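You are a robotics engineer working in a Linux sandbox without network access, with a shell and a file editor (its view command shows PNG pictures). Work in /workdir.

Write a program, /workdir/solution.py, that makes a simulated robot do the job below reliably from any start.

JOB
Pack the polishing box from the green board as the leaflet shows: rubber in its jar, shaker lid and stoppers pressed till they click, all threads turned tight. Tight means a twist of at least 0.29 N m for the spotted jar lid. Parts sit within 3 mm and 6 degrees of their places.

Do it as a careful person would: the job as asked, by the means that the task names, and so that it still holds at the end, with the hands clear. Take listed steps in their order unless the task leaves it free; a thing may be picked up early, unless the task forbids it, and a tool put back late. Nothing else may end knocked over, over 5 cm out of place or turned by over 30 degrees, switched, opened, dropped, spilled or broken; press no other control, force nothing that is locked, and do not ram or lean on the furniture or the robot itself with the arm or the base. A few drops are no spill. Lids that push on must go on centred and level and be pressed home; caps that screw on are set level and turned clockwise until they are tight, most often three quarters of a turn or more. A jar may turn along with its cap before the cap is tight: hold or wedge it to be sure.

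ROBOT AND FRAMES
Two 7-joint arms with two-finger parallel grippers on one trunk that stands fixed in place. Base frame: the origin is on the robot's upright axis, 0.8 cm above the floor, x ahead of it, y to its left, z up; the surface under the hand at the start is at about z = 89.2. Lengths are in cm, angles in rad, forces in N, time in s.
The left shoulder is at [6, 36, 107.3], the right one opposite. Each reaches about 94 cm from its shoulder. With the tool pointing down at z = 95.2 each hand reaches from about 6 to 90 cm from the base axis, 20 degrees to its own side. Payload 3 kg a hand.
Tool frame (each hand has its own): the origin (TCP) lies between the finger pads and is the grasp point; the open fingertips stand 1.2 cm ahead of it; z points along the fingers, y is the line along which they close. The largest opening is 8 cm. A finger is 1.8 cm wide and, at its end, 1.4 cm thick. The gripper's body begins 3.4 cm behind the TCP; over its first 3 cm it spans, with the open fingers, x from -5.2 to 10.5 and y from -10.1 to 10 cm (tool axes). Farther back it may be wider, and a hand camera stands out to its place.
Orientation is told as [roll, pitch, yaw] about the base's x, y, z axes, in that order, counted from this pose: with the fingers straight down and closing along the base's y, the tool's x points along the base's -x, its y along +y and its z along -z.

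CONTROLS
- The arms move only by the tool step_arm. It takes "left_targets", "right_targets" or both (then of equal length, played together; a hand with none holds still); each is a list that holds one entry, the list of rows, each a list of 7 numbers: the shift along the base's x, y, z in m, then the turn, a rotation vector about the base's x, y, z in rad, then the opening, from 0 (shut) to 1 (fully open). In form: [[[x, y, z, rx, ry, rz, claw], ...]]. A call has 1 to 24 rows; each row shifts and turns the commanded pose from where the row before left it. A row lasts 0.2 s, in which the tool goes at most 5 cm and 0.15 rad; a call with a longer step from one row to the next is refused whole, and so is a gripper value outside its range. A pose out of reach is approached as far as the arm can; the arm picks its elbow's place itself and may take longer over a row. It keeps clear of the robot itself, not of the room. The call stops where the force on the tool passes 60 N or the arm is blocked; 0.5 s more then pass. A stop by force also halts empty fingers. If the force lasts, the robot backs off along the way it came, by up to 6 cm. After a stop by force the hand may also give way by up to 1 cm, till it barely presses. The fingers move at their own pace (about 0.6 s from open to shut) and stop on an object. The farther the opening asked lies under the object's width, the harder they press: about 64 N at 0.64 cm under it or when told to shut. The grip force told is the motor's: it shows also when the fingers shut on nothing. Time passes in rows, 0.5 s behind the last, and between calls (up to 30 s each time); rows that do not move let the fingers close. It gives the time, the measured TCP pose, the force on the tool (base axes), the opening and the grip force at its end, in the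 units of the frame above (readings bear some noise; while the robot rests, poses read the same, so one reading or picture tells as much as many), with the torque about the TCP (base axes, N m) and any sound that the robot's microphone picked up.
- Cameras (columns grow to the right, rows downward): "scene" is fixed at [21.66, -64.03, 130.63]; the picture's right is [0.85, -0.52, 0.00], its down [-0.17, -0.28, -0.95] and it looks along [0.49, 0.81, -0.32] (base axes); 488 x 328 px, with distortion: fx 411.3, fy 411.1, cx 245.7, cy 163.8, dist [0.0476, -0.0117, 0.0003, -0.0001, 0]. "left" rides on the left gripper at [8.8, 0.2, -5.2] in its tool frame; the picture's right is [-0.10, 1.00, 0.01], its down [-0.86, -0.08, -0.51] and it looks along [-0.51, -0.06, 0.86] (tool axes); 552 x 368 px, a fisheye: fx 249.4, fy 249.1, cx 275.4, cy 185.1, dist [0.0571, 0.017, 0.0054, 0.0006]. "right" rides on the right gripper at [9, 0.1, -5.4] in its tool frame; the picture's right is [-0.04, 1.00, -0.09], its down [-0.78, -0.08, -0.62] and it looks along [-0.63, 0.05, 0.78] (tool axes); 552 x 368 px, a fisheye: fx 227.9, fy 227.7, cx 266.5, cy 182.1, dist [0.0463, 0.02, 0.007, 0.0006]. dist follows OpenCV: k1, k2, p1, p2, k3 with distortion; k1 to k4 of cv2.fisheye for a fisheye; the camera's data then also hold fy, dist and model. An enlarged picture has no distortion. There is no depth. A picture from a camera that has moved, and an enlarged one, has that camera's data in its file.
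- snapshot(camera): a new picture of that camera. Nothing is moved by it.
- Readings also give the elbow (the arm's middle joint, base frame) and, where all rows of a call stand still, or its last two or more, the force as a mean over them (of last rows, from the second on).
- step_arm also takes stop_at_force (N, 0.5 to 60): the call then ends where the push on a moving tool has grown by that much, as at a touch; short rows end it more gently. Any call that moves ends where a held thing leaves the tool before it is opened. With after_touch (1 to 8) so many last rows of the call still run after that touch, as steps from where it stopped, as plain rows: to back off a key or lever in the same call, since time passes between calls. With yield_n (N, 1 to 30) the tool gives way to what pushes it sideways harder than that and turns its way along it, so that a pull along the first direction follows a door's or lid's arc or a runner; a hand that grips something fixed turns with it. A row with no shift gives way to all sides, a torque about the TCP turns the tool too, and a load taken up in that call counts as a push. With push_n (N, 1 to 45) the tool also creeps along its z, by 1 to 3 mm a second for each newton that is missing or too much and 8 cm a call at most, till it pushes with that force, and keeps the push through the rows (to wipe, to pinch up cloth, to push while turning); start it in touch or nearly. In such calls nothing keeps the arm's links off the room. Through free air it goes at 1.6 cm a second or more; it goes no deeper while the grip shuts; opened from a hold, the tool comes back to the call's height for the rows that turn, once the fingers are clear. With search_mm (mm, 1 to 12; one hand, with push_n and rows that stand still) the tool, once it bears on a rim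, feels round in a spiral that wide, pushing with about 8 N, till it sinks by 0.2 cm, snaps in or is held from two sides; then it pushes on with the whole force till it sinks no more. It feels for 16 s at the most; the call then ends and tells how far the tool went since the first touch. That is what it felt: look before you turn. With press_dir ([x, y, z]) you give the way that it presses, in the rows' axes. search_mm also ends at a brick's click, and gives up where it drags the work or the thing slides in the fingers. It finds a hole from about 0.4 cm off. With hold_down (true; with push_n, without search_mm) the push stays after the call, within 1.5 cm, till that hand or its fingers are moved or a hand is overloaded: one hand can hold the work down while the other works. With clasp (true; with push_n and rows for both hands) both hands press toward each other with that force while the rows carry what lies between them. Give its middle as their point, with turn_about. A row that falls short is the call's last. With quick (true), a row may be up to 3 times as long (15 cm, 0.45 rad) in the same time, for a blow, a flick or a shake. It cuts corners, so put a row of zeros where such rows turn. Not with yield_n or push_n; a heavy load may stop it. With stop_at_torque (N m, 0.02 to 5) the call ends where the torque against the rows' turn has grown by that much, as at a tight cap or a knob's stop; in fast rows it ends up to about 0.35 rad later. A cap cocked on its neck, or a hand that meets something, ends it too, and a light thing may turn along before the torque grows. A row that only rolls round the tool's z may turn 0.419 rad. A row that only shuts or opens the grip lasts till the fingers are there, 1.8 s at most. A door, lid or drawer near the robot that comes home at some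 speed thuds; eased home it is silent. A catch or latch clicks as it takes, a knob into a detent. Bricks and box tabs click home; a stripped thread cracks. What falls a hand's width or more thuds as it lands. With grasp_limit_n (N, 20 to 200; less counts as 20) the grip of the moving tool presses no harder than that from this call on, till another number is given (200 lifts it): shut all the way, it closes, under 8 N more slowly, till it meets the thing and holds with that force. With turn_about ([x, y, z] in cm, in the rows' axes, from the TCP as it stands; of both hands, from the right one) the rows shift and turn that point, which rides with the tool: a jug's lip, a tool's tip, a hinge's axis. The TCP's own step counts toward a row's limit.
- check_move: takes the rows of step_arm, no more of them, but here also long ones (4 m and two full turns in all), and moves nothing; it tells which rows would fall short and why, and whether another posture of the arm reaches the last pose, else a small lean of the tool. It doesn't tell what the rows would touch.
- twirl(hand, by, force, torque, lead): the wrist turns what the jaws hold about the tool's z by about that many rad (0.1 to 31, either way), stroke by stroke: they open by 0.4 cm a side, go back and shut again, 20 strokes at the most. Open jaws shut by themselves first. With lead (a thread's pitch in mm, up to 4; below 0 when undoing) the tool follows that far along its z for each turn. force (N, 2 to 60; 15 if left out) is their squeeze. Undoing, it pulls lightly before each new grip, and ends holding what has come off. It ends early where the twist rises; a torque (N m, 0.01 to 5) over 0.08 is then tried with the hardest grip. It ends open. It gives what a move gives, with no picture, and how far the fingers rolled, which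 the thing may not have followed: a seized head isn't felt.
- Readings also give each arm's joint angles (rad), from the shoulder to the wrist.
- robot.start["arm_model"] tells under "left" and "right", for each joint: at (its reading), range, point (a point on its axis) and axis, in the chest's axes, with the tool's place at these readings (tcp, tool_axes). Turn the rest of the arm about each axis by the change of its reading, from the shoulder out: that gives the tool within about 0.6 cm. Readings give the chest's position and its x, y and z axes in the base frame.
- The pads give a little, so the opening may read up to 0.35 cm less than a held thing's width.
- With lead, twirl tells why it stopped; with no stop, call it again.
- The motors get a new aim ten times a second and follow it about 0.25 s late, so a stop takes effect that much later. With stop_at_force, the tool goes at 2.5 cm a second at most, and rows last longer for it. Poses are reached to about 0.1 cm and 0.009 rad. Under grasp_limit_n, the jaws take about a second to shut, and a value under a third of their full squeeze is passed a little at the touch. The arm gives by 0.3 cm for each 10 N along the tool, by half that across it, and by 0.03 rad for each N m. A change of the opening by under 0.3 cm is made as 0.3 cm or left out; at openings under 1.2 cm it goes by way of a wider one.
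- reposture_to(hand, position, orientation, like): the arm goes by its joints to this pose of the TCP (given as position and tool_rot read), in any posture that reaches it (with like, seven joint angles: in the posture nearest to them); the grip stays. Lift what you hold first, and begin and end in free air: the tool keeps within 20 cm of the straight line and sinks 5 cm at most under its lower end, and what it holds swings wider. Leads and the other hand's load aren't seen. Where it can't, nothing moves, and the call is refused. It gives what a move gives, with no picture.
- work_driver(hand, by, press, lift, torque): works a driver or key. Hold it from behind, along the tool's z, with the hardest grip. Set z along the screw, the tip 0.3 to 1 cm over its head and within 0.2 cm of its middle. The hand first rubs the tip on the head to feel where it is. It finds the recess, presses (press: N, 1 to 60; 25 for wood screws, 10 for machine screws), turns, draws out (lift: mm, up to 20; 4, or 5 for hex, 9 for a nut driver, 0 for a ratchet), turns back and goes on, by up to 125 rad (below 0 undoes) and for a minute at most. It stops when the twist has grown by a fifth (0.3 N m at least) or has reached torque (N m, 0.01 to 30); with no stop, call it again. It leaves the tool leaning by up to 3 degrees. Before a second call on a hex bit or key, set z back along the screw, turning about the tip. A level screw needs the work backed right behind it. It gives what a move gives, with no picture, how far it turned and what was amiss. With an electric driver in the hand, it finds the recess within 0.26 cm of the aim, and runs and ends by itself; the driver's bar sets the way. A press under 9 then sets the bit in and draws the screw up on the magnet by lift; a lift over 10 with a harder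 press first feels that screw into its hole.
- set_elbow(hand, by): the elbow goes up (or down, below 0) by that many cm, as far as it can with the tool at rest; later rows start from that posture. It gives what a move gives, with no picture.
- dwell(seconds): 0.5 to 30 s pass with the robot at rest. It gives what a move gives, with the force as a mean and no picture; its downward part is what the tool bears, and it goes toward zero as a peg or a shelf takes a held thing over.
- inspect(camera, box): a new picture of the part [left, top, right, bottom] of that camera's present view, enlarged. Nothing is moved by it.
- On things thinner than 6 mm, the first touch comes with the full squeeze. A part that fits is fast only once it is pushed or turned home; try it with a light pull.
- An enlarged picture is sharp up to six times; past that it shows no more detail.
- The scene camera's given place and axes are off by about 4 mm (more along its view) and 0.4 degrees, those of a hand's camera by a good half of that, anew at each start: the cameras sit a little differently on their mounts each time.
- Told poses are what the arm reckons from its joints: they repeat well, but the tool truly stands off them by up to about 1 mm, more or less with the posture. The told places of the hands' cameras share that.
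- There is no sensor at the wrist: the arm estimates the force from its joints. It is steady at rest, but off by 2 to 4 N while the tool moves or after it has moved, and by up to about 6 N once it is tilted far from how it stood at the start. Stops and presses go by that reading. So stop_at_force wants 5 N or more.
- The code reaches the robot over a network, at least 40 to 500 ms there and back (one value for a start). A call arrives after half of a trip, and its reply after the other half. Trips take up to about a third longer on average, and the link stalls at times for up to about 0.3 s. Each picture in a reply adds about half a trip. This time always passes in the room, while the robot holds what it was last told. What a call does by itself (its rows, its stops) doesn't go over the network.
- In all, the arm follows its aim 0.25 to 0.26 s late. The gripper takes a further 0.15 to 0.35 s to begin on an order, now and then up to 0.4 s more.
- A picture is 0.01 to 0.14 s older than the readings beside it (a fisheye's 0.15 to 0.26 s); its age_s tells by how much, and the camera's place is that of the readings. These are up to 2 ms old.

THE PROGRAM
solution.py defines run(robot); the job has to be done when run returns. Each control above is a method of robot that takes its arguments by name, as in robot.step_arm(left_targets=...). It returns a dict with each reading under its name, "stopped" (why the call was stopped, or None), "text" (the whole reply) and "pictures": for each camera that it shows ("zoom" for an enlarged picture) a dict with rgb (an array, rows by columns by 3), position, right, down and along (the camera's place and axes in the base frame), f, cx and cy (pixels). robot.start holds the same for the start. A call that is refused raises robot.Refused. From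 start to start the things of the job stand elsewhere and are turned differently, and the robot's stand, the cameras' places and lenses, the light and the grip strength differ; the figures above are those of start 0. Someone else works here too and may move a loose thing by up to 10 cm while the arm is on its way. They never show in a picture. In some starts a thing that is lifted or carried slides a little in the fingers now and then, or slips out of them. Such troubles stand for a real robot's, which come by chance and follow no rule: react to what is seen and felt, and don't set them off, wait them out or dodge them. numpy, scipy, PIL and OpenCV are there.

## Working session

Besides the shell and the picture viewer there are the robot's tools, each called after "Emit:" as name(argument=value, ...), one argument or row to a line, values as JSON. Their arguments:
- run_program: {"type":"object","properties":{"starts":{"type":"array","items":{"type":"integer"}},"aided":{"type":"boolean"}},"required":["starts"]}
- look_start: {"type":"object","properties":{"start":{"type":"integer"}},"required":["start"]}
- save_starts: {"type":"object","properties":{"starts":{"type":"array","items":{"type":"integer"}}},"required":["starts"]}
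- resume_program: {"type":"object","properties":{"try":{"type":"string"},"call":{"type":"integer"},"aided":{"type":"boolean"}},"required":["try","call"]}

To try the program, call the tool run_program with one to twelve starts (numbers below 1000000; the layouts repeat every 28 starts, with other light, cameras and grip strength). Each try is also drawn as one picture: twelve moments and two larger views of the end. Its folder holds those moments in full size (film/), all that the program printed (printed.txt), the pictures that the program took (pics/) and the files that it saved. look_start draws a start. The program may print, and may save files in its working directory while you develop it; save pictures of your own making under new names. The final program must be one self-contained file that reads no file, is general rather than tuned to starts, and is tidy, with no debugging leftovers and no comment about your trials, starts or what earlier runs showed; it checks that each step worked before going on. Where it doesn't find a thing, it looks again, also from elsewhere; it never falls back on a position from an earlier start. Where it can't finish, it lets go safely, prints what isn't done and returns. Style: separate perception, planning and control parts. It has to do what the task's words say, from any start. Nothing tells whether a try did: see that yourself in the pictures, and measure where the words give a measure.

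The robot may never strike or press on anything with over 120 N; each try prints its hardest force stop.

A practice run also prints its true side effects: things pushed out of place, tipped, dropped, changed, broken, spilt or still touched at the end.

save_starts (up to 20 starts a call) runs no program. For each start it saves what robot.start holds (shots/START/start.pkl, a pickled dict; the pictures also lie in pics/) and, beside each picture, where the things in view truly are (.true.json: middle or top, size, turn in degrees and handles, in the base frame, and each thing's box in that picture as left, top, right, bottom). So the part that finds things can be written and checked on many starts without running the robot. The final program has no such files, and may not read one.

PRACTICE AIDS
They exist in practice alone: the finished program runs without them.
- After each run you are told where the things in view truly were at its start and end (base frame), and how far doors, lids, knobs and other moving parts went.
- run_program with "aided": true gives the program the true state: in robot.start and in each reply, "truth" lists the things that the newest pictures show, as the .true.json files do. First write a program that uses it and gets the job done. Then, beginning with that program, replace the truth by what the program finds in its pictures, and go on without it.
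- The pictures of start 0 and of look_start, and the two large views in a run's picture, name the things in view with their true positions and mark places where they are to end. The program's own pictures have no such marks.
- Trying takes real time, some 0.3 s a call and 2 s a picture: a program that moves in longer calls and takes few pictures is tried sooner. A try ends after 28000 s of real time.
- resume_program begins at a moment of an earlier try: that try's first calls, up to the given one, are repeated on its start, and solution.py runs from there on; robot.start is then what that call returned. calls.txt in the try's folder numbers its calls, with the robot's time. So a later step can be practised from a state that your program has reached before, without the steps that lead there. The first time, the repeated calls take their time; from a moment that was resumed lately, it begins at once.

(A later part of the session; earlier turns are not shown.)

```bash
cd /workdir && cat src/50_arm.py src/55_relief.py src/58_plan.py src/60_route.py
```

```text
# ======================================================================================
# Planning
# ======================================================================================

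def tool_axes(lean, spin):
    """The tool's axes: pointing down, spun about the vertical, then leant by a rotation vector."""
    return turn(lean) @ turn(spin * Z) @ DOWN


def lean_and_spin(R):
    lean = shortest_turn(-Z, R[:, 2])
    return rotvec_of(lean), heading_of(-(lean.T @ R)[:, 0])


@dataclass
class Postures:
    """Where an arm's joints lie for a batch of tool poses, and how awkward each pose is."""
    wrist: np.ndarray
    forearm: np.ndarray
    hinge: np.ndarray
    spare: np.ndarray
    cost: np.ndarray


class ArmModel:
    """One arm, taken to keep its elbow up."""

    def __init__(self, model, chest):
        points, axes = np.array(model["point"]), np.array(model["axis"])
        self.shoulder = chest + points[0]
        self.side = np.sign(self.shoulder[1])
        self.upper, self.fore = norm(points[3] - points[0]), norm(points[4] - points[3])
        self.crank = np.arcsin(norm(np.cross(unit(points[4] - points[3]), axes[4])))
        hand = np.array(model["tcp"]) - points[4]
        self.length, self.offset = abs(hand @ axes[6]), norm(np.cross(hand, axes[6]))
        self.bend_range = model["range"][5]
        self.roll_range = np.sort(self.side * np.array(model["range"][6]))

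    def postures(self, p, R):
        """Solves the arm for tool places p (n by 3) and axes R (n by 3 by 3)."""
        z = R[:, :, 2]
        flange = p - self.length * z - self.shoulder
        hinge = level(heading_of(flange) + np.pi / 2)
        for _ in range(8):
            wrist = flange - self.offset * unit(np.cross(z, hinge))
            stretch, out = norm(wrist), level(heading_of(wrist))
            cosine = (stretch ** 2 + self.fore ** 2 - self.upper ** 2) / (2 * stretch * self.fore)
            slope = (np.arcsin(wrist[:, 2] / stretch) - np.arccos(np.clip(cosine, -1, 1)))[:, None]
            forearm = np.cos(slope - self.crank) * out + np.sin(slope - self.crank) * Z
            normal, bent = np.cross(Z, out), np.cross(forearm, z)
            upright = np.sum(bent * normal, -1)
            hinge = unit(hinge + unit(bent * np.where(upright < -0.7 * norm(bent), -1, 1)[:, None] + 0.05 * normal))
        twist = angle_between(hinge, normal)
        bend = angle_between(forearm, z) * np.sign(np.sum(bent * hinge, -1))
        roll = np.arctan2(-np.sum(np.cross(hinge, R[:, :, 1]) * z, -1), np.sum(hinge * R[:, :, 1], -1))
        roll_left = np.ptp(self.roll_range) / 2 - abs(wrap(roll - self.roll_range.mean()))
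        spare = self.upper + self.fore - stretch
        cost = (1.2 * np.exp(-np.maximum(spare, 0) / 1.2) + 2 * np.exp(-np.maximum(roll_left, 0) / 0.3)
                + 0.3 * twist ** 2 * (1 + 3 * np.exp(-(bend / 0.6) ** 2)) + 0.6 * np.exp(-2 * bend))
        fits = (spare > -0.1) & (stretch > 28) & (roll_left > 0.1) & (twist < 2.2) & (bend > self.bend_range[0] + 0.1)
        return Postures(self.shoulder + wrist, forearm, hinge, spare, np.where(fits, cost, np.inf))

    def drawn_in(self, p, R, spare):
        """The tool places, each moved toward the shoulder till so much reach is left."""
        for _ in range(3):
            postures = self.postures(p, R)
            p = p - np.maximum(spare - postures.spare, 0)[:, None] * level(heading_of(postures.wrist - self.shoulder))
        return p

    def cloud(self, p, R):
        """Points on the underside of wrist and forearm, for each tool pose."""
        postures = self.postures(p, R)
        flange = p - self.length * R[:, :, 2]
        balls = [(flange - 3 * R[:, :, 2], 4.6), ((flange + postures.wrist) / 2, 4.8)]
        balls += [(postures.wrist - back * postures.forearm - inward * self.side * postures.hinge, radius)
                  for back, inward, radius in FOREARM]
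        around = np.vstack([level(np.arange(12) * np.pi / 6), unit(level(np.arange(9) * np.pi / 4.5) - 0.8 * Z), -Z])
        return np.concatenate([centre[:, None] + radius * around for centre, radius in balls], 1)

    def attitude(self, tool):
        """The tool's lean and spin, the spin counted so that it lies within the wrist's range."""
        lean, spin = lean_and_spin(tool.R)
        middle = heading_of(tool.p - self.length * tool.axis - self.shoulder) + self.roll_range.mean()
        return lean, middle + wrap(spin - middle)

    def sweep(self, start, end):
        """Poses from start to end that turn the wrist the way that it can go."""
        (lean0, spin0), (lean1, spin1) = self.attitude(start), self.attitude(end)
        count = max(norm(end.p - start.p) / 2.5, abs(spin1 - spin0) / 0.2, norm(lean1 - lean0) / 0.12, 1)
        return [Pose(start.p + t * (end.p - start.p), tool_axes(lean0 + t * (lean1 - lean0), spin0 + t * (spin1 - spin0)))
                for t in steps(0, 1, 1 / count)]


def stack(poses):
    return np.array([pose.p for pose in poses]), np.array([pose.R for pose in poses])



class Relief:
    """A map of the heights of all that is on the table, but for the parts left out."""

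    CELL, HALF = 0.125, np.array([72.0, 44.0])
    SURVEYED, UNSEEN = 50.0, 14.0

    def __init__(self, scene, *left_out, floor=TABLE):
        self.frame = scene.board
        self.size = (2 * self.HALF / self.CELL).astype(int)
        self.heights = np.full(self.size, TABLE, np.float32)
        self.add(scene.clutter)
        self.heights = cv2.morphologyEx(self.heights, cv2.MORPH_CLOSE, np.ones((13, 13)))
        self.heights[abs(np.arange(self.size[0]) * self.CELL - self.HALF[0]) > self.SURVEYED] = self.UNSEEN
        for area in TERRACES:
            rim = (self.frame.local(scene.frame(area).apply(area.edge(0, 0.1)[0]))[:, :2] + self.HALF) / self.CELL
            cv2.fillConvexPoly(self.heights, (rim - 0.5 * np.sign(rim - rim.mean(0)))[:, ::-1].astype(np.int32), area.height)
        for shape, pose in scene.solids(*left_out):
            self.add(pose.apply(shape.skin))
        self.heights, self.widened = self.heights.clip(floor), {}

    def cells(self, x, y):
        rows, columns = (((v + np.float32(half)) / np.float32(self.CELL)).astype(np.int32).clip(0, size - 1)
                         for v, half, size in zip((x, y), self.HALF, self.size))
        return rows * self.size[1] + columns

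    def add(self, points):
        x, y, z = self.frame.local(points).T
        np.maximum.at(self.heights.reshape(-1), self.cells(x, y), z.astype(np.float32))

    def around(self, cells, margin):
        """The greatest height within the margin of each cell."""
        if margin not in self.widened:
            self.widened[margin] = cv2.dilate(self.heights, disc(margin / self.CELL)).reshape(-1)
        return self.widened[margin][cells]

    def depth(self, points, margin):
        """How far each point lies below the highest thing within the margin."""
        x, y, z = np.moveaxis(self.frame.local(points), -1, 0)
        return self.around(self.cells(x, y), margin) - z

    def sinkage(self, p, R, cloud, *margins):
        """For each margin and pose, the depth of the cloud's deepest point."""
        axes, places = (self.frame.R.T @ R).astype(np.float32), self.frame.local(p).astype(np.float32)
        x, y, z = (axes[:, k] @ cloud.T.astype(np.float32) + places[:, k, None] for k in range(3))
        cells = self.cells(x, y)
        return np.array([(self.around(cells, margin) - z).max(1) for margin in margins])

    def finger_sinkage(self, p, R, opening, *margins):
        half = R[:, :, 1] * np.reshape(opening, (-1, 1)) / 2
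        return np.maximum(*(self.sinkage(p + side * half, R, FINGER_CLOUD * [1, side, 1], *margins) for side in (-1, 1)))

    def room(self, arm, p, R, opening):
        """About how much room, up to 1 cm, the hand has at each pose; below 0 it would touch something.

        The body and the arm have to keep farther off than the fingers for the same figure.
        """
        margins = np.array([0.125, 0.25, 0.5, 1.0])
        room = np.minimum(margins[:, None], -1.5 * self.finger_sinkage(p, R, opening, *margins)).max(0)
        near = room > -1.2
        body = np.minimum(margins[:, None], -0.6 * self.sinkage(p[near], R[near], BODY_CLOUD, *2 * margins)).max(0)
        cloud = arm.cloud(p[near], R[near])
        links = np.max([np.minimum(0.3 * margin ** 1.7, -0.4 * self.depth(cloud, margin).max(1)) for margin in (1.0, 2.0)], 0)
        room[near] = np.min([room[near], body, links], 0)
        return room


GAP, LEAST_ROOM = 0.3, 0.12
RESTING, CLEARING, AWKWARD, BLOCKED = 1.0, 2.5, 3.5, 20.0


@dataclass
class Seat:
    """Where a part is to be put down.

    It goes straight down by depth to get there, and may be let go as much as short above it.
    """
    pose: Pose
    depth: float = 0.0
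    short: float = 0.0
    step: Step = None


@dataclass
class Reach:
    """A hand at a part: the tool's pose and opening, and whether loose parts are in its way."""
    hand: str
    tool: Pose
    opening: float
    hindered: bool


@dataclass
class Move:
    """One carry: a hand takes the part with this grasp and puts it in the seat.

    reaches holds its pick and its place, then those of the carry that is to follow, if any.
    """
    part: Part
    grasp: Grasp
    seat: Seat
    reaches: list
    cost: float


@dataclass
class Options:
    """One hand's reaches for each grasp (rows) and each symmetric twin of a part's pose (columns)."""
    hand: str
    p: np.ndarray
    R: np.ndarray
    opening: np.ndarray
    cost: np.ndarray
    hindered: np.ndarray

    @property
    def usable(self):
        return self.cost.min(1) < BLOCKED

    def best(self, row):
        at = row, self.cost[row].argmin()
        return Reach(self.hand, Pose(self.p[at], self.R[at]), self.opening[at], self.hindered[at])


def retreat_of(tool):
    """The way up, per cm of height, that keeps the same distance from both pads."""
    way = Z - tool.R[2, 1] * tool.R[:, 1]
    return way / way[2]


def squared(shape, held, grasp):
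    """A part's pose in the tool's frame once the closing jaws have centred and turned it."""
    planned = grasp.tool.inverse()
    axes = shape.aligned(held.R, planned.R)
    held = Pose(held.p, axes).turned(shortest_turn(axes @ planned.R[1], Y), PAD_MIDDLE * Z + (held.p[1] - planned.p[1]) * Y)
    return held.shifted((planned.p[1] - held.p[1]) * Y)


def cheapest_first(moves):
    return sorted(moves, key=lambda move: move.cost)


class Planner:
    """Works out how to carry one part through the scene as it is now."""

    def __init__(self, scene, arms, part, grasps=None):
        self.scene, self.arms, self.part, self.grasps = scene, arms, part, grasps or part.kind.grasps
        self.relief = Relief(scene, part)
        self.cleared = Relief(scene, part, *(other for other in scene.parts if not other.packed))

    def rate(self, arm, p, R, opening, lift=0.5, gap=1.0):
        """The cost of going down to each tool pose from lift above it, and whether loose parts have to go first.

        Past BLOCKED, the cost tells how far the pose is from being possible.
        """
        low, high = arm.postures(p, R), arm.postures(p + lift * Z, R)
        strain = np.maximum(low.cost, high.cost) + 0.8 * angle_between(R[:, :, 2], -Z) ** 2
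        costs, doubtful = [], np.isfinite(strain)
        for relief, extra in ((self.relief, 0), (self.cleared, CLEARING)):
            room = np.where(doubtful, gap, np.where(low.spare < 0.1, low.spare - 3, -np.inf))
            for batch in np.array_split(np.flatnonzero(doubtful), doubtful.sum() // 200 + 1):
                room[batch] = np.minimum(room[batch], relief.room(arm, p[batch], R[batch], opening[batch]))
            costs.append(np.where(room > LEAST_ROOM, strain + extra + 0.2 / room.clip(LEAST_ROOM) - 0.2, BLOCKED + 1 - room))
            doubtful &= room <= LEAST_ROOM
        return np.minimum(*costs), costs[1] < costs[0]

    def options(self, hand, seat, wanted=True):
        """The ways to hold the part in the seat with each of the wanted grasps."""
        twins = seat.pose.R @ self.part.kind.shape.symmetries
        offsets, axes = stack([grasp.tool for grasp in self.grasps])
        p, R = seat.pose.p + np.einsum("sij,gj->gsi", twins, offsets), twins @ axes[:, None]
        opening = np.outer([min(grasp.width + 2 * GAP, WIDEST) for grasp in self.grasps], np.ones(len(twins)))
        these = np.reshape(wanted, (-1, 1)) & (R[..., 2, 2] < -0.3) & (abs(R[..., 2, 1]) < 0.6)
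        cost, hindered, rise = np.full(these.shape, np.inf), np.zeros_like(these), np.zeros(these.shape)
        if seat.short:
            rise[these] = (self.relief.finger_sinkage(p[these], R[these], opening[these], 0.25)[0] + 0.17).clip(0, seat.short)
            p[..., 2] += rise
        lift = np.maximum(seat.depth - rise[these], 0)[:, None] + 0.5
        cost[these], hindered[these] = self.rate(self.arms[hand], p[these], R[these], opening[these], lift)
        return Options(hand, p, R, opening, cost + rise, hindered)

    def nudge(self, picks):
        """Adjusts the best of the picks to a cramped place: the jaws may close a little askew and off centre."""
        rows, columns = np.unravel_index(picks.cost.argsort(None)[:120], picks.cost.shape)
        widths = np.array([self.grasps[row].width for row in rows])
        limits = np.c_[np.minimum(0.17, 0.4 / widths), np.minimum(0.25, 0.7 / widths), np.minimum(2, (WIDEST - widths) / 2 - 0.15),
                       np.tile([0.07, 0.2, GAP - LEAST_ROOM], (len(rows), 1))]
        standing = isinstance(self.part.kind.shape, Lathe) and abs(self.part.pose.axis[2]) > 0.9
        axes = picks.R[rows, columns]
        middles = picks.p[rows, columns] + PAD_MIDDLE * axes[:, :, 2]
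        changes, random = np.zeros(limits.shape), np.random.default_rng(0)
        for count, spread in zip(np.geomspace(120, 8, 10).astype(int), np.geomspace(0.9, 0.1, 10)):
            k = np.resize(picks.cost[rows, columns].argsort()[:count], 480)
            tried = (changes[k] + spread * random.standard_normal((480, 6)) * (random.random((480, 6)) < 0.6)).clip(-1, 1)
            roll, twist, aside, pitch, ahead, closer = (tried * limits[k]).T
            R = (Rotation.from_rotvec(twist[:, None] * Z).as_matrix() @ axes[k]
                 @ Rotation.from_rotvec(np.c_[roll, pitch, 0 * roll]).as_matrix())
            p = middles[k] - PAD_MIDDLE * R[:, :, 2] + aside[:, None] * R[:, :, 1] + ahead[:, None] * np.cross(R[:, :, 1], Z)
            gap = GAP - abs(closer)
            opening = widths[k] + 2 * (gap + abs(aside)) + 0.6 * abs(roll) + (0 if standing else 1.5 * abs(twist))
            cost, hindered = self.rate(self.arms[picks.hand], p, R, opening, gap=gap)
            cost += np.where(cost < BLOCKED, 0.3, 0.01) * np.sum(tried[:, :5] ** 2, 1) + BLOCKED * (opening > WIDEST)
            for i in cost.argsort():
                at = rows[k[i]], columns[k[i]]
                if cost[i] < picks.cost[at]:
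                    picks.p[at], picks.R[at], picks.opening[at] = p[i], R[i], opening[i]
                    picks.cost[at], picks.hindered[at], changes[k[i]] = cost[i], hindered[i], tried[i]

    @cached_property
    def picks(self):
        picks = [self.options(hand, self.seat_at(self.part.pose)) for hand in self.arms]
        if min(pick.cost.min() for pick in picks) > CLEARING:
            for pick in picks:
                if pick.cost.min() < BLOCKED + 6:
                    self.nudge(pick)
        return picks

    def seat_at(self, pose):
        """The seat of the part when it rests at this pose."""
        shape = self.part.kind.shape
        if isinstance(shape, Lathe) and abs(pose.axis[2]) < 0.999:
            across = unit(np.cross(Z, pose.axis))
            pose = Pose(pose.p, np.c_[np.cross(across, pose.axis), across, pose.axis])
        foot = pose.p[2] - shape.lift(pose.R) - self.scene.board.p[2]
        return Seat(pose, max([0] + [hole.rim - foot for hole in HOLES if self.scene.covers(hole, pose.p)]))

    def carries(self, picks, seat, places=None):
        """The cheapest moves from the picks to the seat, for several grasps of each hand."""
        moves = []
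        for pick in picks:
            if pick.usable.any():
                place = places[pick.hand] if places else self.options(pick.hand, seat, pick.usable)
                costs = pick.cost.min(1) + place.cost.min(1) + [grasp.cost for grasp in self.grasps]
                moves += [Move(self.part, self.grasps[row], seat, [pick.best(row), place.best(row)], costs[row])
                          for row in costs.argsort()[:12] if costs[row] < BLOCKED]
        return cheapest_first(moves)

    def resting_poses(self, reserved=np.zeros((0, 3))):
        """Poses in which the part can rest on roomy spots of the board or next to it, clear of the reserved points."""
        shape, spots, rooms = self.part.kind.shape, [], []
        for height, places in ((0, grid(steps(-25, 25, 1), steps(-9, 9, 1))), (TABLE, grid(steps(-24, 35, 1), steps(-19, 6, 1)))):
            bare = (self.relief.heights <= max(height, -0.1)).astype(np.uint8)
            rooms.append(cv2.distanceTransform(bare, cv2.DIST_L2, 5).reshape(-1)[self.relief.cells(*places.T)] * Relief.CELL)
            spots.append(self.scene.board.apply(np.c_[places, np.full(len(places), height)]))
        spots, rooms = np.vstack(spots), np.concatenate(rooms)
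        stretch = np.min([norm(spots - arm.shoulder) for arm in self.arms.values()], 0)
        for rest in self.part.kind.safe_rests:
            low = reserved[reserved[:, 2] < self.scene.board.p[2] + 2 * shape.lift(rest) + 2]
            room = np.minimum(rooms, KDTree(low[:, :2]).query(spots[:, :2])[0] - 3)
            appeal = np.where(room > 2, room.clip(0, 7) - 0.5 * (stretch - 76).clip(0) - 0.04 * norm(spots - self.part.pose.p), -np.inf)
            upright = isinstance(shape, Lathe) and abs(rest[2, 2]) > 0.99
            for _ in range(5):
                spot = spots[appeal.argmax()]
                for heading in [0] if upright else np.arange(12 if isinstance(shape, Lathe) else 6) * np.pi / 6:
                    pose = Pose(spot + shape.lift(rest) * Z, turn(heading * Z) @ rest)
                    skin = pose.apply(shape.skin[::7])
                    if appeal.max() > -5 and self.relief.depth(skin, 1.0).max() < 0.05 and np.ptp(self.scene.ground(skin)) < 0.05:
                        yield pose
                appeal[norm(spots - spot) < 11] = -np.inf

    def tipped(self, pose):
        """The seat from which a stopper, let go with its cork still raised, falls into this lying pose."""
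        axes = turn(0.39 * np.cross(Z, pose.axis)) @ pose.R
        shape = self.part.kind.shape
        return self.seat_at(Pose(pose.p + (shape.lift(axes) - shape.lift(pose.R)) * Z, axes))

    def moves(self, seat):
        """Moves to the seat or, where that is awkward, to a resting place on the way; best first."""
        places = {hand: self.options(hand, seat) for hand in self.arms}
        moves = self.carries(self.picks, seat, places)
        if moves and moves[0].cost < AWKWARD + seat.short:
            return moves
        for pose in self.resting_poses():
            stop = self.seat_at(pose)
            upturned = self.part.kind is STOPPER and self.part.pose.axis[2] < -0.5 and abs(pose.axis[2]) < 0.1
            firsts = self.carries(self.picks, self.tipped(pose) if upturned else stop)[:3]
            if firsts and firsts[0].cost < min([move.cost for move in moves], default=np.inf):
                picks = [self.options(hand, stop, places[hand].usable) for hand in self.arms]
                for second in self.carries(picks, seat, places)[:1]:
                    moves += [replace(first, reaches=first.reaches + second.reaches, cost=first.cost + second.cost + RESTING)
                              for first in firsts]
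        return cheapest_first(moves)

    def removals(self, reserved):
        """Moves that set the part down clear of the reserved points, best first."""
        moves = (move for pose in self.resting_poses(reserved) for move in self.carries(self.picks, self.seat_at(pose))[:4])
        return cheapest_first(move for move in moves if not any(reach.hindered for reach in move.reaches))

    def unloading(self, hand):
        """The best seat, and the tool's pose there, to put the part down with the only grasp; or None."""
        places = [(self.options(hand, self.seat_at(pose)), self.seat_at(pose)) for pose in self.resting_poses()]
        for place, seat in sorted(places, key=lambda pair: pair[0].cost.min()):
            if place.usable[0] and not place.best(0).hindered:
                return seat, place.best(0).tool
        return None

    def space(self, reaches):
        """Points of hand and arm at these reaches."""
        return np.vstack([np.vstack([reach.tool.apply(cloud_of(HAND_BOXES + finger_boxes(reach.opening), 0.8)),
                                     self.arms[reach.hand].cloud(*stack([reach.tool]))[0]]) for reach in reaches])

    def blockers(self, reaches):
        """The loose parts that come near the hand or arm at these reaches, the worst first."""
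        space, overlaps = self.space(reaches), {}
        for other in self.scene.others(self.part):
            skin = other.pose.apply(other.kind.shape.skin[::10])
            gaps = KDTree(space[space[:, 2] < skin[:, 2].max() + 0.4, :2]).query(skin[:, :2])[0]
            if not other.packed and gaps.min() < 1.4:
                overlaps[other] = np.exp(-2 * gaps).mean()
        return sorted(overlaps, key=overlaps.get, reverse=True)

    def plan(self, seat):
        """Moves that bring the part nearer to its seat, best first; where loose parts hinder one, moves of those."""
        tried = []
        for move in self.moves(seat):
            hindered = [reach for reach in move.reaches if reach.hindered]
            if not hindered:
                yield move
            elif len(tried) < 6:
                for blocker in self.blockers(hindered):
                    tried.append(blocker)
                    yield from Planner(self.scene, self.arms, blocker).removals(self.space(move.reaches))[:8]


def route(arm, relief, start, end, cloud):
    """Tool poses that lead from start up, then over everything in the way, then down to end."""
    straight, R = stack(arm.sweep(start, end))
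    spare = min(1.0, *arm.postures(straight, R).spare[[0, -1]].clip(0))
    p = arm.drawn_in(straight, R, spare)
    for spread in (3, 1, 1):
        depth = np.maximum(relief.sinkage(p, R, cloud, 2.0)[0], relief.depth(arm.cloud(p, R), 2.0).max(1))
        heights = ndimage.maximum_filter1d(p[:, 2] + np.maximum(depth + 1.3, 0), spread)
        heights = np.minimum(np.maximum.accumulate(heights), np.maximum.accumulate(heights[::-1])[::-1])
        p = arm.drawn_in(np.c_[straight[:, :2], heights], R, spare)
    return (climb(arm, start, p[0, 2] - start.p[2]), [Pose(*pair) for pair in zip(p, R)][1:],
            climb(arm, end, p[-1, 2] - end.p[2])[-2::-1] + [end])


def climb(arm, start, rise):
    """Tool poses that lead straight up, but for giving way to the arm's reach."""
    p = start.p + steps(0, rise, 2.0)[1:, None] * Z
    spare = arm.postures(*stack([start])).spare.clip(0, 0.5)
    return [Pose(place, start.R) for place in arm.drawn_in(p, np.tile(start.R, (len(p), 1, 1)), spare)]


def widest_opening(relief, tool, least, more):
    """The opening, up to more above the least, that leaves the most room on both sides of the fingers."""
    openings = steps(least, min(least + more, WIDEST), 0.1)
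    margins = np.array([0.125, 0.25, 0.5, 1.0])
    free = relief.finger_sinkage(*stack([tool] * len(openings)), openings, *margins) < -0.05
    return openings[np.minimum((free * margins[:, None]).max(0) * 1.5, (openings - least) / 2 + LEAST_ROOM).argmax()]


GAZE = unit([-0.38, 0, 0.92])
ATTITUDES = np.array([tool_axes(lean * level(heading), spin)
                      for lean, heading in [(0, 0.0), *grid((0.25, 0.5, 0.75), np.arange(12) * np.pi / 6)]
                      for spin in np.arange(18) * np.pi / 9])


def viewpoints(arm, mount, relief, target, distance, sight, like, insist):
    """Tool poses from which the hand's camera looks at the target about along sight, best first.

    insist tells how much it counts that the tool's axes stay like the given ones.
    """
    p = target - ATTITUDES @ (distance * GAZE + mount.p)
    postures = arm.postures(p, ATTITUDES)
    cost = postures.cost + 5 * angle_between(ATTITUDES @ GAZE, sight) + insist * angle_between(ATTITUDES[:, :, 0], like[:, 0])
    best = np.array([i for i in cost.argsort() if np.isfinite(cost[i]) and postures.spare[i] > 1][:120], int)
    return [Pose(p[i], ATTITUDES[i]) for i in best[relief.room(arm, p[best], ATTITUDES[best], 0.0) > 0.9]]


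STROKE = 0.25


def presses(scene, arms, part):
    """Hands, each with a tool pose at which its shut fingertips bear on the middle of the part's top; best first."""
    top, grasps = part.kind.shape.height / 2 * Z, []
    for pitch in np.radians(np.arange(-30, 31, 10)):
        axes = turn(pitch * Y) @ DOWN
        grasps.append(Grasp(Pose(top - axes @ [-0.7 * np.sign(axes[2, 0]), 0, TIP], axes), 0.0, 4 * abs(pitch)))
    planner = Planner(scene, arms, part, grasps)
    plans = [(options.cost[row].min() + grasp.cost, options.hand, [options.best(row).tool])
             for options in (planner.options(hand, Seat(part.pose, 2.0)) for hand in arms) for row, grasp in enumerate(grasps)]
    return [plan[1:] for plan in sorted(plans, key=lambda plan: plan[0]) if plan[0] < BLOCKED]


def strokes(scene, arms, part, opening):
    """Hands, each with the tool poses of the longest clockwise turn that it can give the lid; best first."""
    relief, place, plans = Relief(scene, part), part.pose.p + 0.95 * Z, []
    for hand, arm in arms.items():
        spins = heading_of(place - arm.shoulder) + arm.roll_range.mean() + steps(2.5, -2.5, STROKE)
        poses = [Pose(place, tool_axes(0 * Z, spin)) for spin in spins]
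        postures = arm.postures(*stack([pose.shifted(2 * Z) for pose in poses]))
        runs, count = ndimage.label(np.isfinite(postures.cost) & (relief.room(arm, *stack(poses), opening) > LEAST_ROOM))
        for run in range(1, count + 1):
            plans.append((postures.cost.min() - 0.1 * np.sum(runs == run), hand, list(itertools.compress(poses, runs == run))))
    return [plan[1:] for plan in sorted(plans, key=lambda plan: plan[0]) if len(plan[2]) > 2]
```

```bash
cd /workdir && cat exp/log.py tools/sm.py tools/lg.py tools/resume.py tools/ev.py tools/build.py; ls; ls exp runs 2>/dev/null | head -80
```

```text
# ---- dev harness ----
import pickle,time,traceback,builtins,base64,zlib
cv2.setNumThreads(1)
TN={'stone polish bottle':'polish bottle','stone spirit bottle':'spirit bottle','stone oil bottle':'oil bottle','small rubber jar':'jar','small polishing rubber':'rubber','pumice shaker':'shaker','short polish brush':'brush','small cork block':'cork block','cork stopper':'stopper'}
class G: log=None; n=0; t=0; truth={}; packer=None; ev=None; depth=0; texts=set(); fresh=[]
def L(*a): print(' '*G.depth+' '.join(str(x) for x in a),file=G.log)
def r2(v,d=2): return [round(float(x),d)+0 for x in v]
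def note_truth(T):
    out=[]; G.fresh=T
    for t in T:
        name=TN.get(t['name'],t['name']); c=np.array(t['centre'])
        if name=='stopper':
            old=[k for k in G.truth if k.startswith('stopper')]
            near=[k for k in old if norm(np.array(G.truth[k]['centre'])-c)<1.2]
            gone=[k for k in old if all(norm(np.array(G.truth[k]['centre'])-u['centre'])>=1.2 for u in T if u['name']==t['name'])]
            name=near[0] if near else f'stopper{len(old)}' if len(old)<3 else min(gone or old,key=lambda k:(-G.truth[k].get('moved',0) if G.truth[k].get('moved',0)>G.n-8 else 0,norm(np.array(G.truth[k]['centre'])-c)))
        o=G.truth.get(name); t=dict(t); G.truth[name]=t
        t['ref']=o['ref'] if o else (c,t.get('tilt',0)); t['moved']=o['moved'] if o else 0
        if norm(t['ref'][0]-c)>.15 or abs(t['ref'][1]-t.get('tilt',0))>2:
            t['ref']=(c,t.get('tilt',0)); t['moved']=G.n; out.append(f"{name}@{t['centre']} y{t.get('yaw')} t{t.get('tilt',0)}")
    return out
class Proxy:
    def __init__(s,r): s.r=r; s.start=r.start; s.Refused=r.Refused
    def __getattr__(s,k):
        def f(**a):
            try: r=getattr(s.r,k)(**a)
            except s.r.Refused as e: G.n+=1; L(G.n,k,'REFUSED',e); raise
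            G.n+=1; G.t=r.get('t',G.t); mv=note_truth(r.get('truth') or [])
            if k=='step_arm':
                h='left' if 'left_targets' in a else 'right'; o={x:v for x,v in a.items() if 'targets' not in x and x!='press_dir'}
                extra=[l for l in r['text'].split('\n') if not re.match(r'(t:|left_|right_|chest|left joints|right joints)',l)]
                L(f"{G.n} {G.t:.0f}s {h[0]}{len(a[h+'_targets'][0])}",r[h+'_position'],r2(r[h+'_tool_rot']),'F',r2(r[h+'_ft_force'],0),'Mz',r[h+'_moment'][2],'w',r[h+'_grip_width'],o or '','|'.join(extra)[:230],*mv)
            elif k=='check_move':
                if 'every row is in reach' not in r['text']: L(G.n,'check',r['text'][:200].replace('\n','|'))
            else: L(G.n,k,*mv)
            return r
        return f
pp=lambda P:None if P is None else (P.p,P.R)
def state():
    k=G.packer; s=k.scene
    return dict(n=G.n,box=pp(s.box),board=pp(s.board),leaflet=pp(s.leaflet),parts=[(pp(p.pose),p.packed) for p in s.parts],done=[sum(STEPS,[]).index(x) for x in k.done],
      hands={n:(pp(h.aim),h.opening,pp(h.lens_offset)) for n,h in k.body.hands.items()},truth=dict(G.truth))
def event(kind,**a): pickle.dump(dict(kind=kind,**state(),**a),G.ev); G.ev.flush()
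def err(part,pose=None):
    pose=pose or part.pose
    if pose is None: return f'{part.kind.name}: none'
    T=[t for n,t in G.truth.items() if n.rstrip('012')==part.kind.name]; s=f'{part.kind.name}: {r2(pose.p)} tilt {np.degrees(angle_between(pose.axis,Z)):.0f}'
    if T: t=min(T,key=lambda t:norm(pose.p-t['centre'])); s+=f" err {r2(pose.p-t['centre'])} true tilt {t.get('tilt',0)}"
    return s
def hook(cls,name,before=None,after=None):
    f=getattr(cls,name) if cls else globals()[name]
    def g(*a,**k):
        if before: L('>',name,before(*a,**k))
        G.depth+=1; G.stack.append(name)
        try: r=f(*a,**k)
        except Setback as e: L('!',name,e); raise
        finally: G.depth-=1; G.stack.pop()
        if after: L('<',name,after(r,*a,**k))
        return r
    setattr(cls,name,g) if cls else globals().__setitem__(name,g)
G.stack=[]; G.carry=None
lean=lambda P:int(np.degrees(angle_between(P.axis,-Z))+.5)*(1 if P.R[2,0]>=0 else -1)
def _adv(k,p):
    event('advance',clutter=k.scene.clutter.astype(np.float32),readings={x:v for x,v in k.body.hands['left'].readings.items() if x!='pictures'}); return f'=========== {[s.name for s in p]} call {G.n} t {G.t:.0f} cpu {time.process_time():.0f}'
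def _run(c):
    G.carry=c; m=c.move; return f'{err(c.part)} {c.hand.name} leans {[lean(r.tool) for r in m.reaches]} w {m.grasp.width} at {r2(m.grasp.tool.p)} cost {m.cost:.1f} to {r2(m.seat.pose.p)} {"SEAT" if m.seat.step else "rest"}'
def _pic(v,h,*a):
    c=G.carry; event('view',hand=h.name,tool=pp(v.tool),opening=v.opening,scale=v.scale,stack=list(G.stack),part=c and c.scene.parts.index(c.part),held=c and pp(c.held),step=c and c.move.seat.step and sum(STEPS,[]).index(c.move.seat.step))
_p=Hand.picture
def _picture(h,*a): v=_p(h,*a); _pic(v,h); return v
Hand.picture=_picture
hook(Packer,'advance',_adv)
hook(Carry,'run',_run,lambda r,c:err(c.part))
hook(Carry,'take',None,lambda r,c:err(c.part))
hook(Carry,'regard',None,lambda v,c,*a:err(c.part,c.hand.pose*c.held)+f' match {Finder(c.scene,c.part,[v],True).match(v.tool*c.held):.2f}')
hook(Carry,'lower',lambda c,s,p:r2(p.p),lambda r,c,s,p:f'{r} left {c.hand.pose.p[2]-p.p[2]:.2f}')
hook(Carry,'set_aside',lambda c:'')
hook(None,'sighted_place',None,lambda r,sc,s,v:r2(r.p-s.pose.p))
hook(Lookout,'locate',lambda l,p:err(p),lambda r,l,p:err(p))
hook(Lookout,'follow_box',None,lambda r,l,h:f"{r2(l.scene.box.p)} true {G.truth.get('fitted polishing box',{}).get('centre')} first {r2(l.scene.board.p)}")
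hook(Closer,'tighten',None,lambda r,c,w:f"{r2(r)} rel {(G.truth['spotted jar lid']['yaw']-G.truth['jar']['yaw'])%360}" if G.truth else r2(r))
hook(Lookout,'confirm',None,lambda r,l,p,*a:f'{r[0]:.2f} '+err(p,r[1]) if r else err(p))
hook(Lookout,'survey',None,lambda r,l,*a:'\n'.join([f"box {r2(l.scene.box.p)} {np.degrees(heading_of(l.scene.box.R[:,0])):.1f} true {[(t['centre'],t['yaw']) for n,t in G.truth.items() if 'box' in n]} clutter {len(l.scene.clutter)}"]+[err(p) for p in l.scene.parts]))
for n in ('press','screw'): hook(Closer,n,lambda c:err(c.part),lambda r,c:f'{r} '+err(c.part))
def print(*a,**k):
    a=[str(x) for x in a]
    if 'file' in k or re.match('Stopped|Not done|The box|.*Error',a[0],re.S): builtins.print(*[x[:60] if 'Not done' in x else x for x in a],**k)
    if 'file' not in k: L('PRINT',*a)
_i=Packer.__init__
def _init(k,robot):
    _i(k,robot); G.packer=k
    if RESUME:
        S=RESUME; P=lambda x:x and Pose(*x); s=k.scene; s.board=P(S.get('board',S['box'])); s.box,s.leaflet,s.clutter=P(S['box']),P(S['leaflet']),S['clutter'].astype(float); G.n=S['n']; G.truth=S['truth']
        for p,(a,b) in zip(s.parts,S['parts']): p.pose,p.packed=P(a),b
        k.done=[sum(STEPS,[])[i] for i in S['done']]
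        for n,h in k.body.hands.items(): a,h.opening,o=S['hands'][n]; h.aim,h.lens_offset=P(a),P(o); h.readings.update(S['readings'])
        k.lookout.survey=lambda *a:None
        if S.get('count'):
            adv=k.advance; left=[S['count']]
            def limited(p):
                if not left[0]: raise Setback('enough')
                left[0]-=1; return adv(p)
            k.advance=limited
Packer.__init__=_init
RESUME=None
_main=run
def run(robot):
    G.log=open('log.txt','w',buffering=1); G.ev=open('events.pkl','wb'); p=Proxy(robot)
    if RESUME: p.start=RESUME['start']
    else: note_truth(robot.start.get('truth') or [])
    pickle.dump(dict(p.start),open('start.pkl','wb'))
    try: _main(p)
    except Exception: L(traceback.format_exc()); print(traceback.format_exc()[-600:])
    L('END',G.n,G.t,'cpu',time.process_time()); event('end')
"""sm.py RUNS: one line a carry"""
import sys,re,glob
for p in sys.argv[1:]:
  for d in sorted(glob.glob(f'/workdir/runs/{p}*')):
    print('==',d[14:]); rows=[]; n=0
    for l in open(d+'/log.txt'):
        if m:=re.search(r'> advance.* call (\d+)',l): n=m[1]
        elif m:=re.search(r'> run (.*?):.* (left|right) leans (\[.*?\]) w (\S+) .*cost (\S+) .* (SEAT|rest)',l): rows.append([f"{n} {m[1].split()[-1] if 'bottle' not in m[1] else m[1].split()[0]} {m[2][0]}{m[3].replace(' ','')}{'' if m[6]=='SEAT' else ' rest'}",''])
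        elif not rows:
            if m:=re.search(r'> locate (.*?):',l): print(' doubt',m[1],end=';')
        elif m:=re.search(r'< lower (\w+) left (\S+)',l): rows[-1][1]+=f' F{m[2]}' if m[1]=='False' else ''
        elif 'search_mm' in l: rows[-1][1]+='s'
        elif 'left the tool' in l: rows[-1][1]+=' SLIP'
        elif m:=re.search(r'PRINT (.*)',l): rows[-1][1]+=' !'+re.sub('the |; looking again','',m[1])[:60]
        elif 'Traceback' in l: rows[-1][1]+=' CRASH'
        elif m:=re.search(r'heard: (?!snap)(\w+)',l): rows[-1][1]+=' '+m[1]
    print(' | '.join(a+b if b or 'rest' in a else '.' for a,b in rows), '|', l.strip()[:30])
"""lg.py RUN a b : compact log between calls a and b"""
import sys,re,glob
d=glob.glob(f'/workdir/runs/{sys.argv[1]}')[0]; a,b=int(sys.argv[2]),int(sys.argv[3]); n=0; full=len(sys.argv)>4
for l in open(d+'/log.txt'):
    m=re.match(r' *(\d+) ',l)
    if m: n=int(m[1])
    if a<=n<=b:
        l=l.strip()
        for p,q in ((r"stopped in row (\d+) \(\w+ hand\): the force on the tool changed by as much as was asked","TOUCH@\\1"),(r"; the commanded pose now lies on the row's line, as far along as the tool got",""),(r"\{'stop_at_force': 6.0\}","sf"),(r"stopped in row \d+ \(\w+ hand\): ",""),(r"\.0\b",""),(", ",","),("'",""),(r"the \w+ tool went since the first touch","went"),("true tilt","tt"),(r" \d+s "," "),(r"; the commanded pose[^|]*","")): l=re.sub(p,q,l)
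        if not full:
            if re.match(r'\d+ inspect$',l) or re.match(r'\d+ [lr]2 .* w [\d.]+$',l): continue
            l=re.sub(r' Mz \S+','',l)
        print(l[:250])
"""resume.py RUNDIR CALL [count]: builds a solution that takes up the state saved at the advance with that call number"""
import sys,pickle,base64,zlib,subprocess,numpy as np
def events(d):
    f=open(f'/workdir/runs/{d}/events.pkl','rb')
    while True:
        try: yield pickle.load(f)
        except EOFError: return
if __name__=='__main__':
    d,n=sys.argv[1],int(sys.argv[2])
    S=[e for e in events(d) if e['kind']=='advance' and e['n']==n][0]
    S['start']=pickle.load(open(f'/workdir/runs/{d}/start.pkl','rb')); S['count']=int(sys.argv[3]) if len(sys.argv)>3 else 0
    for p in S['start']['pictures'].values(): p['rgb']=np.zeros_like(p['rgb'])
    open('/tmp/res.py','w').write(f"RESUME=pickle.loads(zlib.decompress(base64.b64decode({base64.b64encode(zlib.compress(pickle.dumps(S)))!r})))\n")
    subprocess.run(['python3','/workdir/tools/build.py','/workdir/exp/log.py','/tmp/res.py',*sys.argv[4:]])
import sys,pickle,glob,json,os
sys.path.insert(0,'/workdir/tools')
from sol import *
from show import sheet
from PIL import Image
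cv2.setNumThreads(1); np.set_printoptions(precision=2,suppress=True,linewidth=200)
P=lambda x:x and Pose(*x)
ALLSTEPS=sum(STEPS,[])
def events(d):
    f=open(f'/workdir/runs/{d}/events.pkl','rb'); out=[]
    while True:
        try: e=pickle.load(f); e['run']=d; out.append(e)
        except EOFError: break
    V=[e for e in out if e['kind']=='view']; F=sorted(glob.glob(f'/workdir/runs/{d}/pics/*_zoom.png'),key=lambda f:int(os.path.basename(f).split('_')[0]))
    for e,f in zip(V[::-1],F[::-1]): e['file']=f[:-4]
    return out
def runs(*pats): return [os.path.basename(d) for p in pats for d in sorted(glob.glob(f'/workdir/runs/{p}*')) if os.path.exists(d+'/events.pkl')]
def scene_of(e):
    s=Scene(); s.board=P(e.get('board',e['box'])); s.box,s.leaflet=P(e['box']),P(e['leaflet'])
    for p,(a,b) in zip(s.parts,e['parts']): p.pose,p.packed=P(a),b
    if 'clutter' in e: s.clutter=e['clutter'].astype(float)
    return s
def view_of(e):
    b=e['file']; d=json.load(open(b+'.json')); d=d.get('camera',d) if 'position' not in d else d
    d['rgb']=np.array(Image.open(b+'.png').convert('RGB')); v=View(d,e['hand'],P(e['tool']),e['opening']); v.scale=e['scale']; v.pose=v.told*P(e['hands'][e['hand']][2]); return v
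def true_of(e,part,near=None):
    T=[t for n,t in e['truth'].items() if n.rstrip('012')==part.kind.name]
    return min(T,key=lambda t:norm((near if near is not None else part.pose.p)-t['centre']))
def draw(v,*items,gamma=.8):
    im=np.ascontiguousarray((255*(v.rgb/255.)**gamma).astype(np.uint8))
    for pts,c in items:
        for q in v.project(pts): cv2.circle(im,(int(q[0]*16),int(q[1]*16)),18,c,-1,cv2.LINE_AA,4)
    return im
def arms_of(d):
    st=pickle.load(open(f'/workdir/runs/{d}/start.pkl','rb')); return {h:ArmModel(st['arm_model'][h],np.array(st['chest position'])) for h in HANDS}
import sys,glob
s=''.join(open(f).read() for f in sorted(glob.glob('/workdir/src/*.py')))
open('/workdir/tools/sol.py','w').write(s)
if len(sys.argv)>1 and sys.argv[1]=='lib': sys.exit()
for f in sys.argv[1:]: s+='\n'+open(f).read()
open('/workdir/solution.py','w').write(s.rstrip()+'\n')
compile(s,'solution.py','exec')
bak
exp
pics
py
runs
shots
solution.py
src
start0
tools
exp:
base.py
cal0.pkl
clut.py
col.pkl
col.py
dbg.py
det.py
e1.py
h1.py
inh.py
log.py
m1.py
m2.py
m3.py
m4.py
pdbg.py
planx.py
screwx.py
survey.py
t1.py

runs:
003_start0
004_start0
006_start0
007_start0
008_start24
009_start24
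010_start24
011_start24
012_start12
012_start4
013_start1
013_start10
013_start14
013_start16
013_start18
013_start2
013_start21
013_start26
013_start28
013_start3
013_start7
013_start9
014_start11
014_start13
014_start15
014_start17
014_start19
014_start5
014_start6
014_start8
015_start15
016_start15
017_start0
017_start1
017_start2
018_start0
018_start1
018_start3
018_start4
018_start5
018_start6
```

```bash
cd /workdir && cp -r src bak/src3 && ls runs/018_start0 && grep -n -A5 '^RUBBER' bak/src2/25_kit.py && sed -n 36,46p src/40_parts.py && cat tools/ed.py && tail -3 runs/018_start0/calls.txt && cat exp/inh.py && head -c 1500 runs/018_start0/printed.txt
```

```text
calls.txt
events.pkl
film
film.png
log.txt
pics
printed.txt
solution.py
start.pkl
150:RUBBER = Kind("rubber", Lathe([(0, 0), (1.5, 0, ""), (1.65, 1.0, ""), (1.38, 2.8, ""), (1.38, 5.4, ""), (0, 5.4, "")]),
151-              [Band(2.76, (3.0, 5.4), (5.3, 5.6))],
152-              look=Lathe([(0, 0), (1.45, 0, "cloth"), (1.62, 0.3, "cloth"), (1.65, 1.2, "cloth"), (1.45, 2.4, "cloth"),
153-                          (1.0, 3.9, "cloth"), (1.55, 4.8, "frill"), (1.55, 5.1, "frill"), (0, 4.9, "frill")], height=5.4),
154-              clarity=0.4)
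155-JAR_LID = lid("spotted jar lid", 2.75, 1.4, "red", "red", (1.1, 1.3, 1.5), 0.52)

    def __init__(self, scene, part, views, expected=False):
        self.scene, self.part, self.views, self.expected = scene, part, views, expected
        self.kind, self.look = part.kind, part.kind.look

    def shown(self, view, points):
        return view.shows(points) & ~self.scene.hides(points, view.pose.p, self.part)

    def outline(self, view, pose):
        """The points and tangents of the outline that the view can show, and their share of it."""
        points, tangents = self.look.outline(pose.local(view.pose.p), 0.06 * self.look.reach)
def sub(path,*pairs):
    path='/workdir/'+path; s=open(path).read()
    for a,b in zip(pairs[::2],pairs[1::2]):
        assert s.count(a)==1,(path,s.count(a),a)
        s=s.replace(a,b)
    open(path,'w').write(s)
def between(path,a,b,new):
    path='/workdir/'+path; s=open(path).read(); i=s.index(a); j=s.index(b,i+1) if b else len(s)
    open(path,'w').write(s[:i]+new+s[j:])
94 199.8 s step_arm
95 200.1 s inspect
96 205.9 s step_arm
from ev import *
from collections import defaultdict
R=defaultdict(list); C=defaultdict(list); K=defaultdict(list)
for d in runs(*sys.argv[1:]):
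    E=[e for e in events(d) if e['kind']=='view']; prev=None
    for e in E:
        if 'confirm' not in e['stack']: continue
        s=scene_of(e); p=s.parts[e['part']]; t=true_of(e,p)
        if 'confirm' in e['stack']:
            v=view_of(e); pose=p.pose; ok=norm(pose.p-t['centre'])<.5; 
            for vv,tag in ((v,'' if ok else '!'),(view_of([x for x in E if x['n']<e['n'] and 'regard' in x['stack']][-2]),'h')):
                f=Finder(s,p,[vv],True); q=f.fit(pose,(.1,.1,.15,.02,.02,.02)); C[p.kind.name+tag].append(f'{f.match(q):.2f}/{f.paint_votes(vv,q,np.zeros((1,3)),True)[0]:.1f}'.replace('0.','.'))
for k in sorted(C): print(k,*C[k])
Stopped: no way was found to fetch the spotted jar lid.
Not done: spotted jar lid, shaker, shaker lid, shellac stick
```

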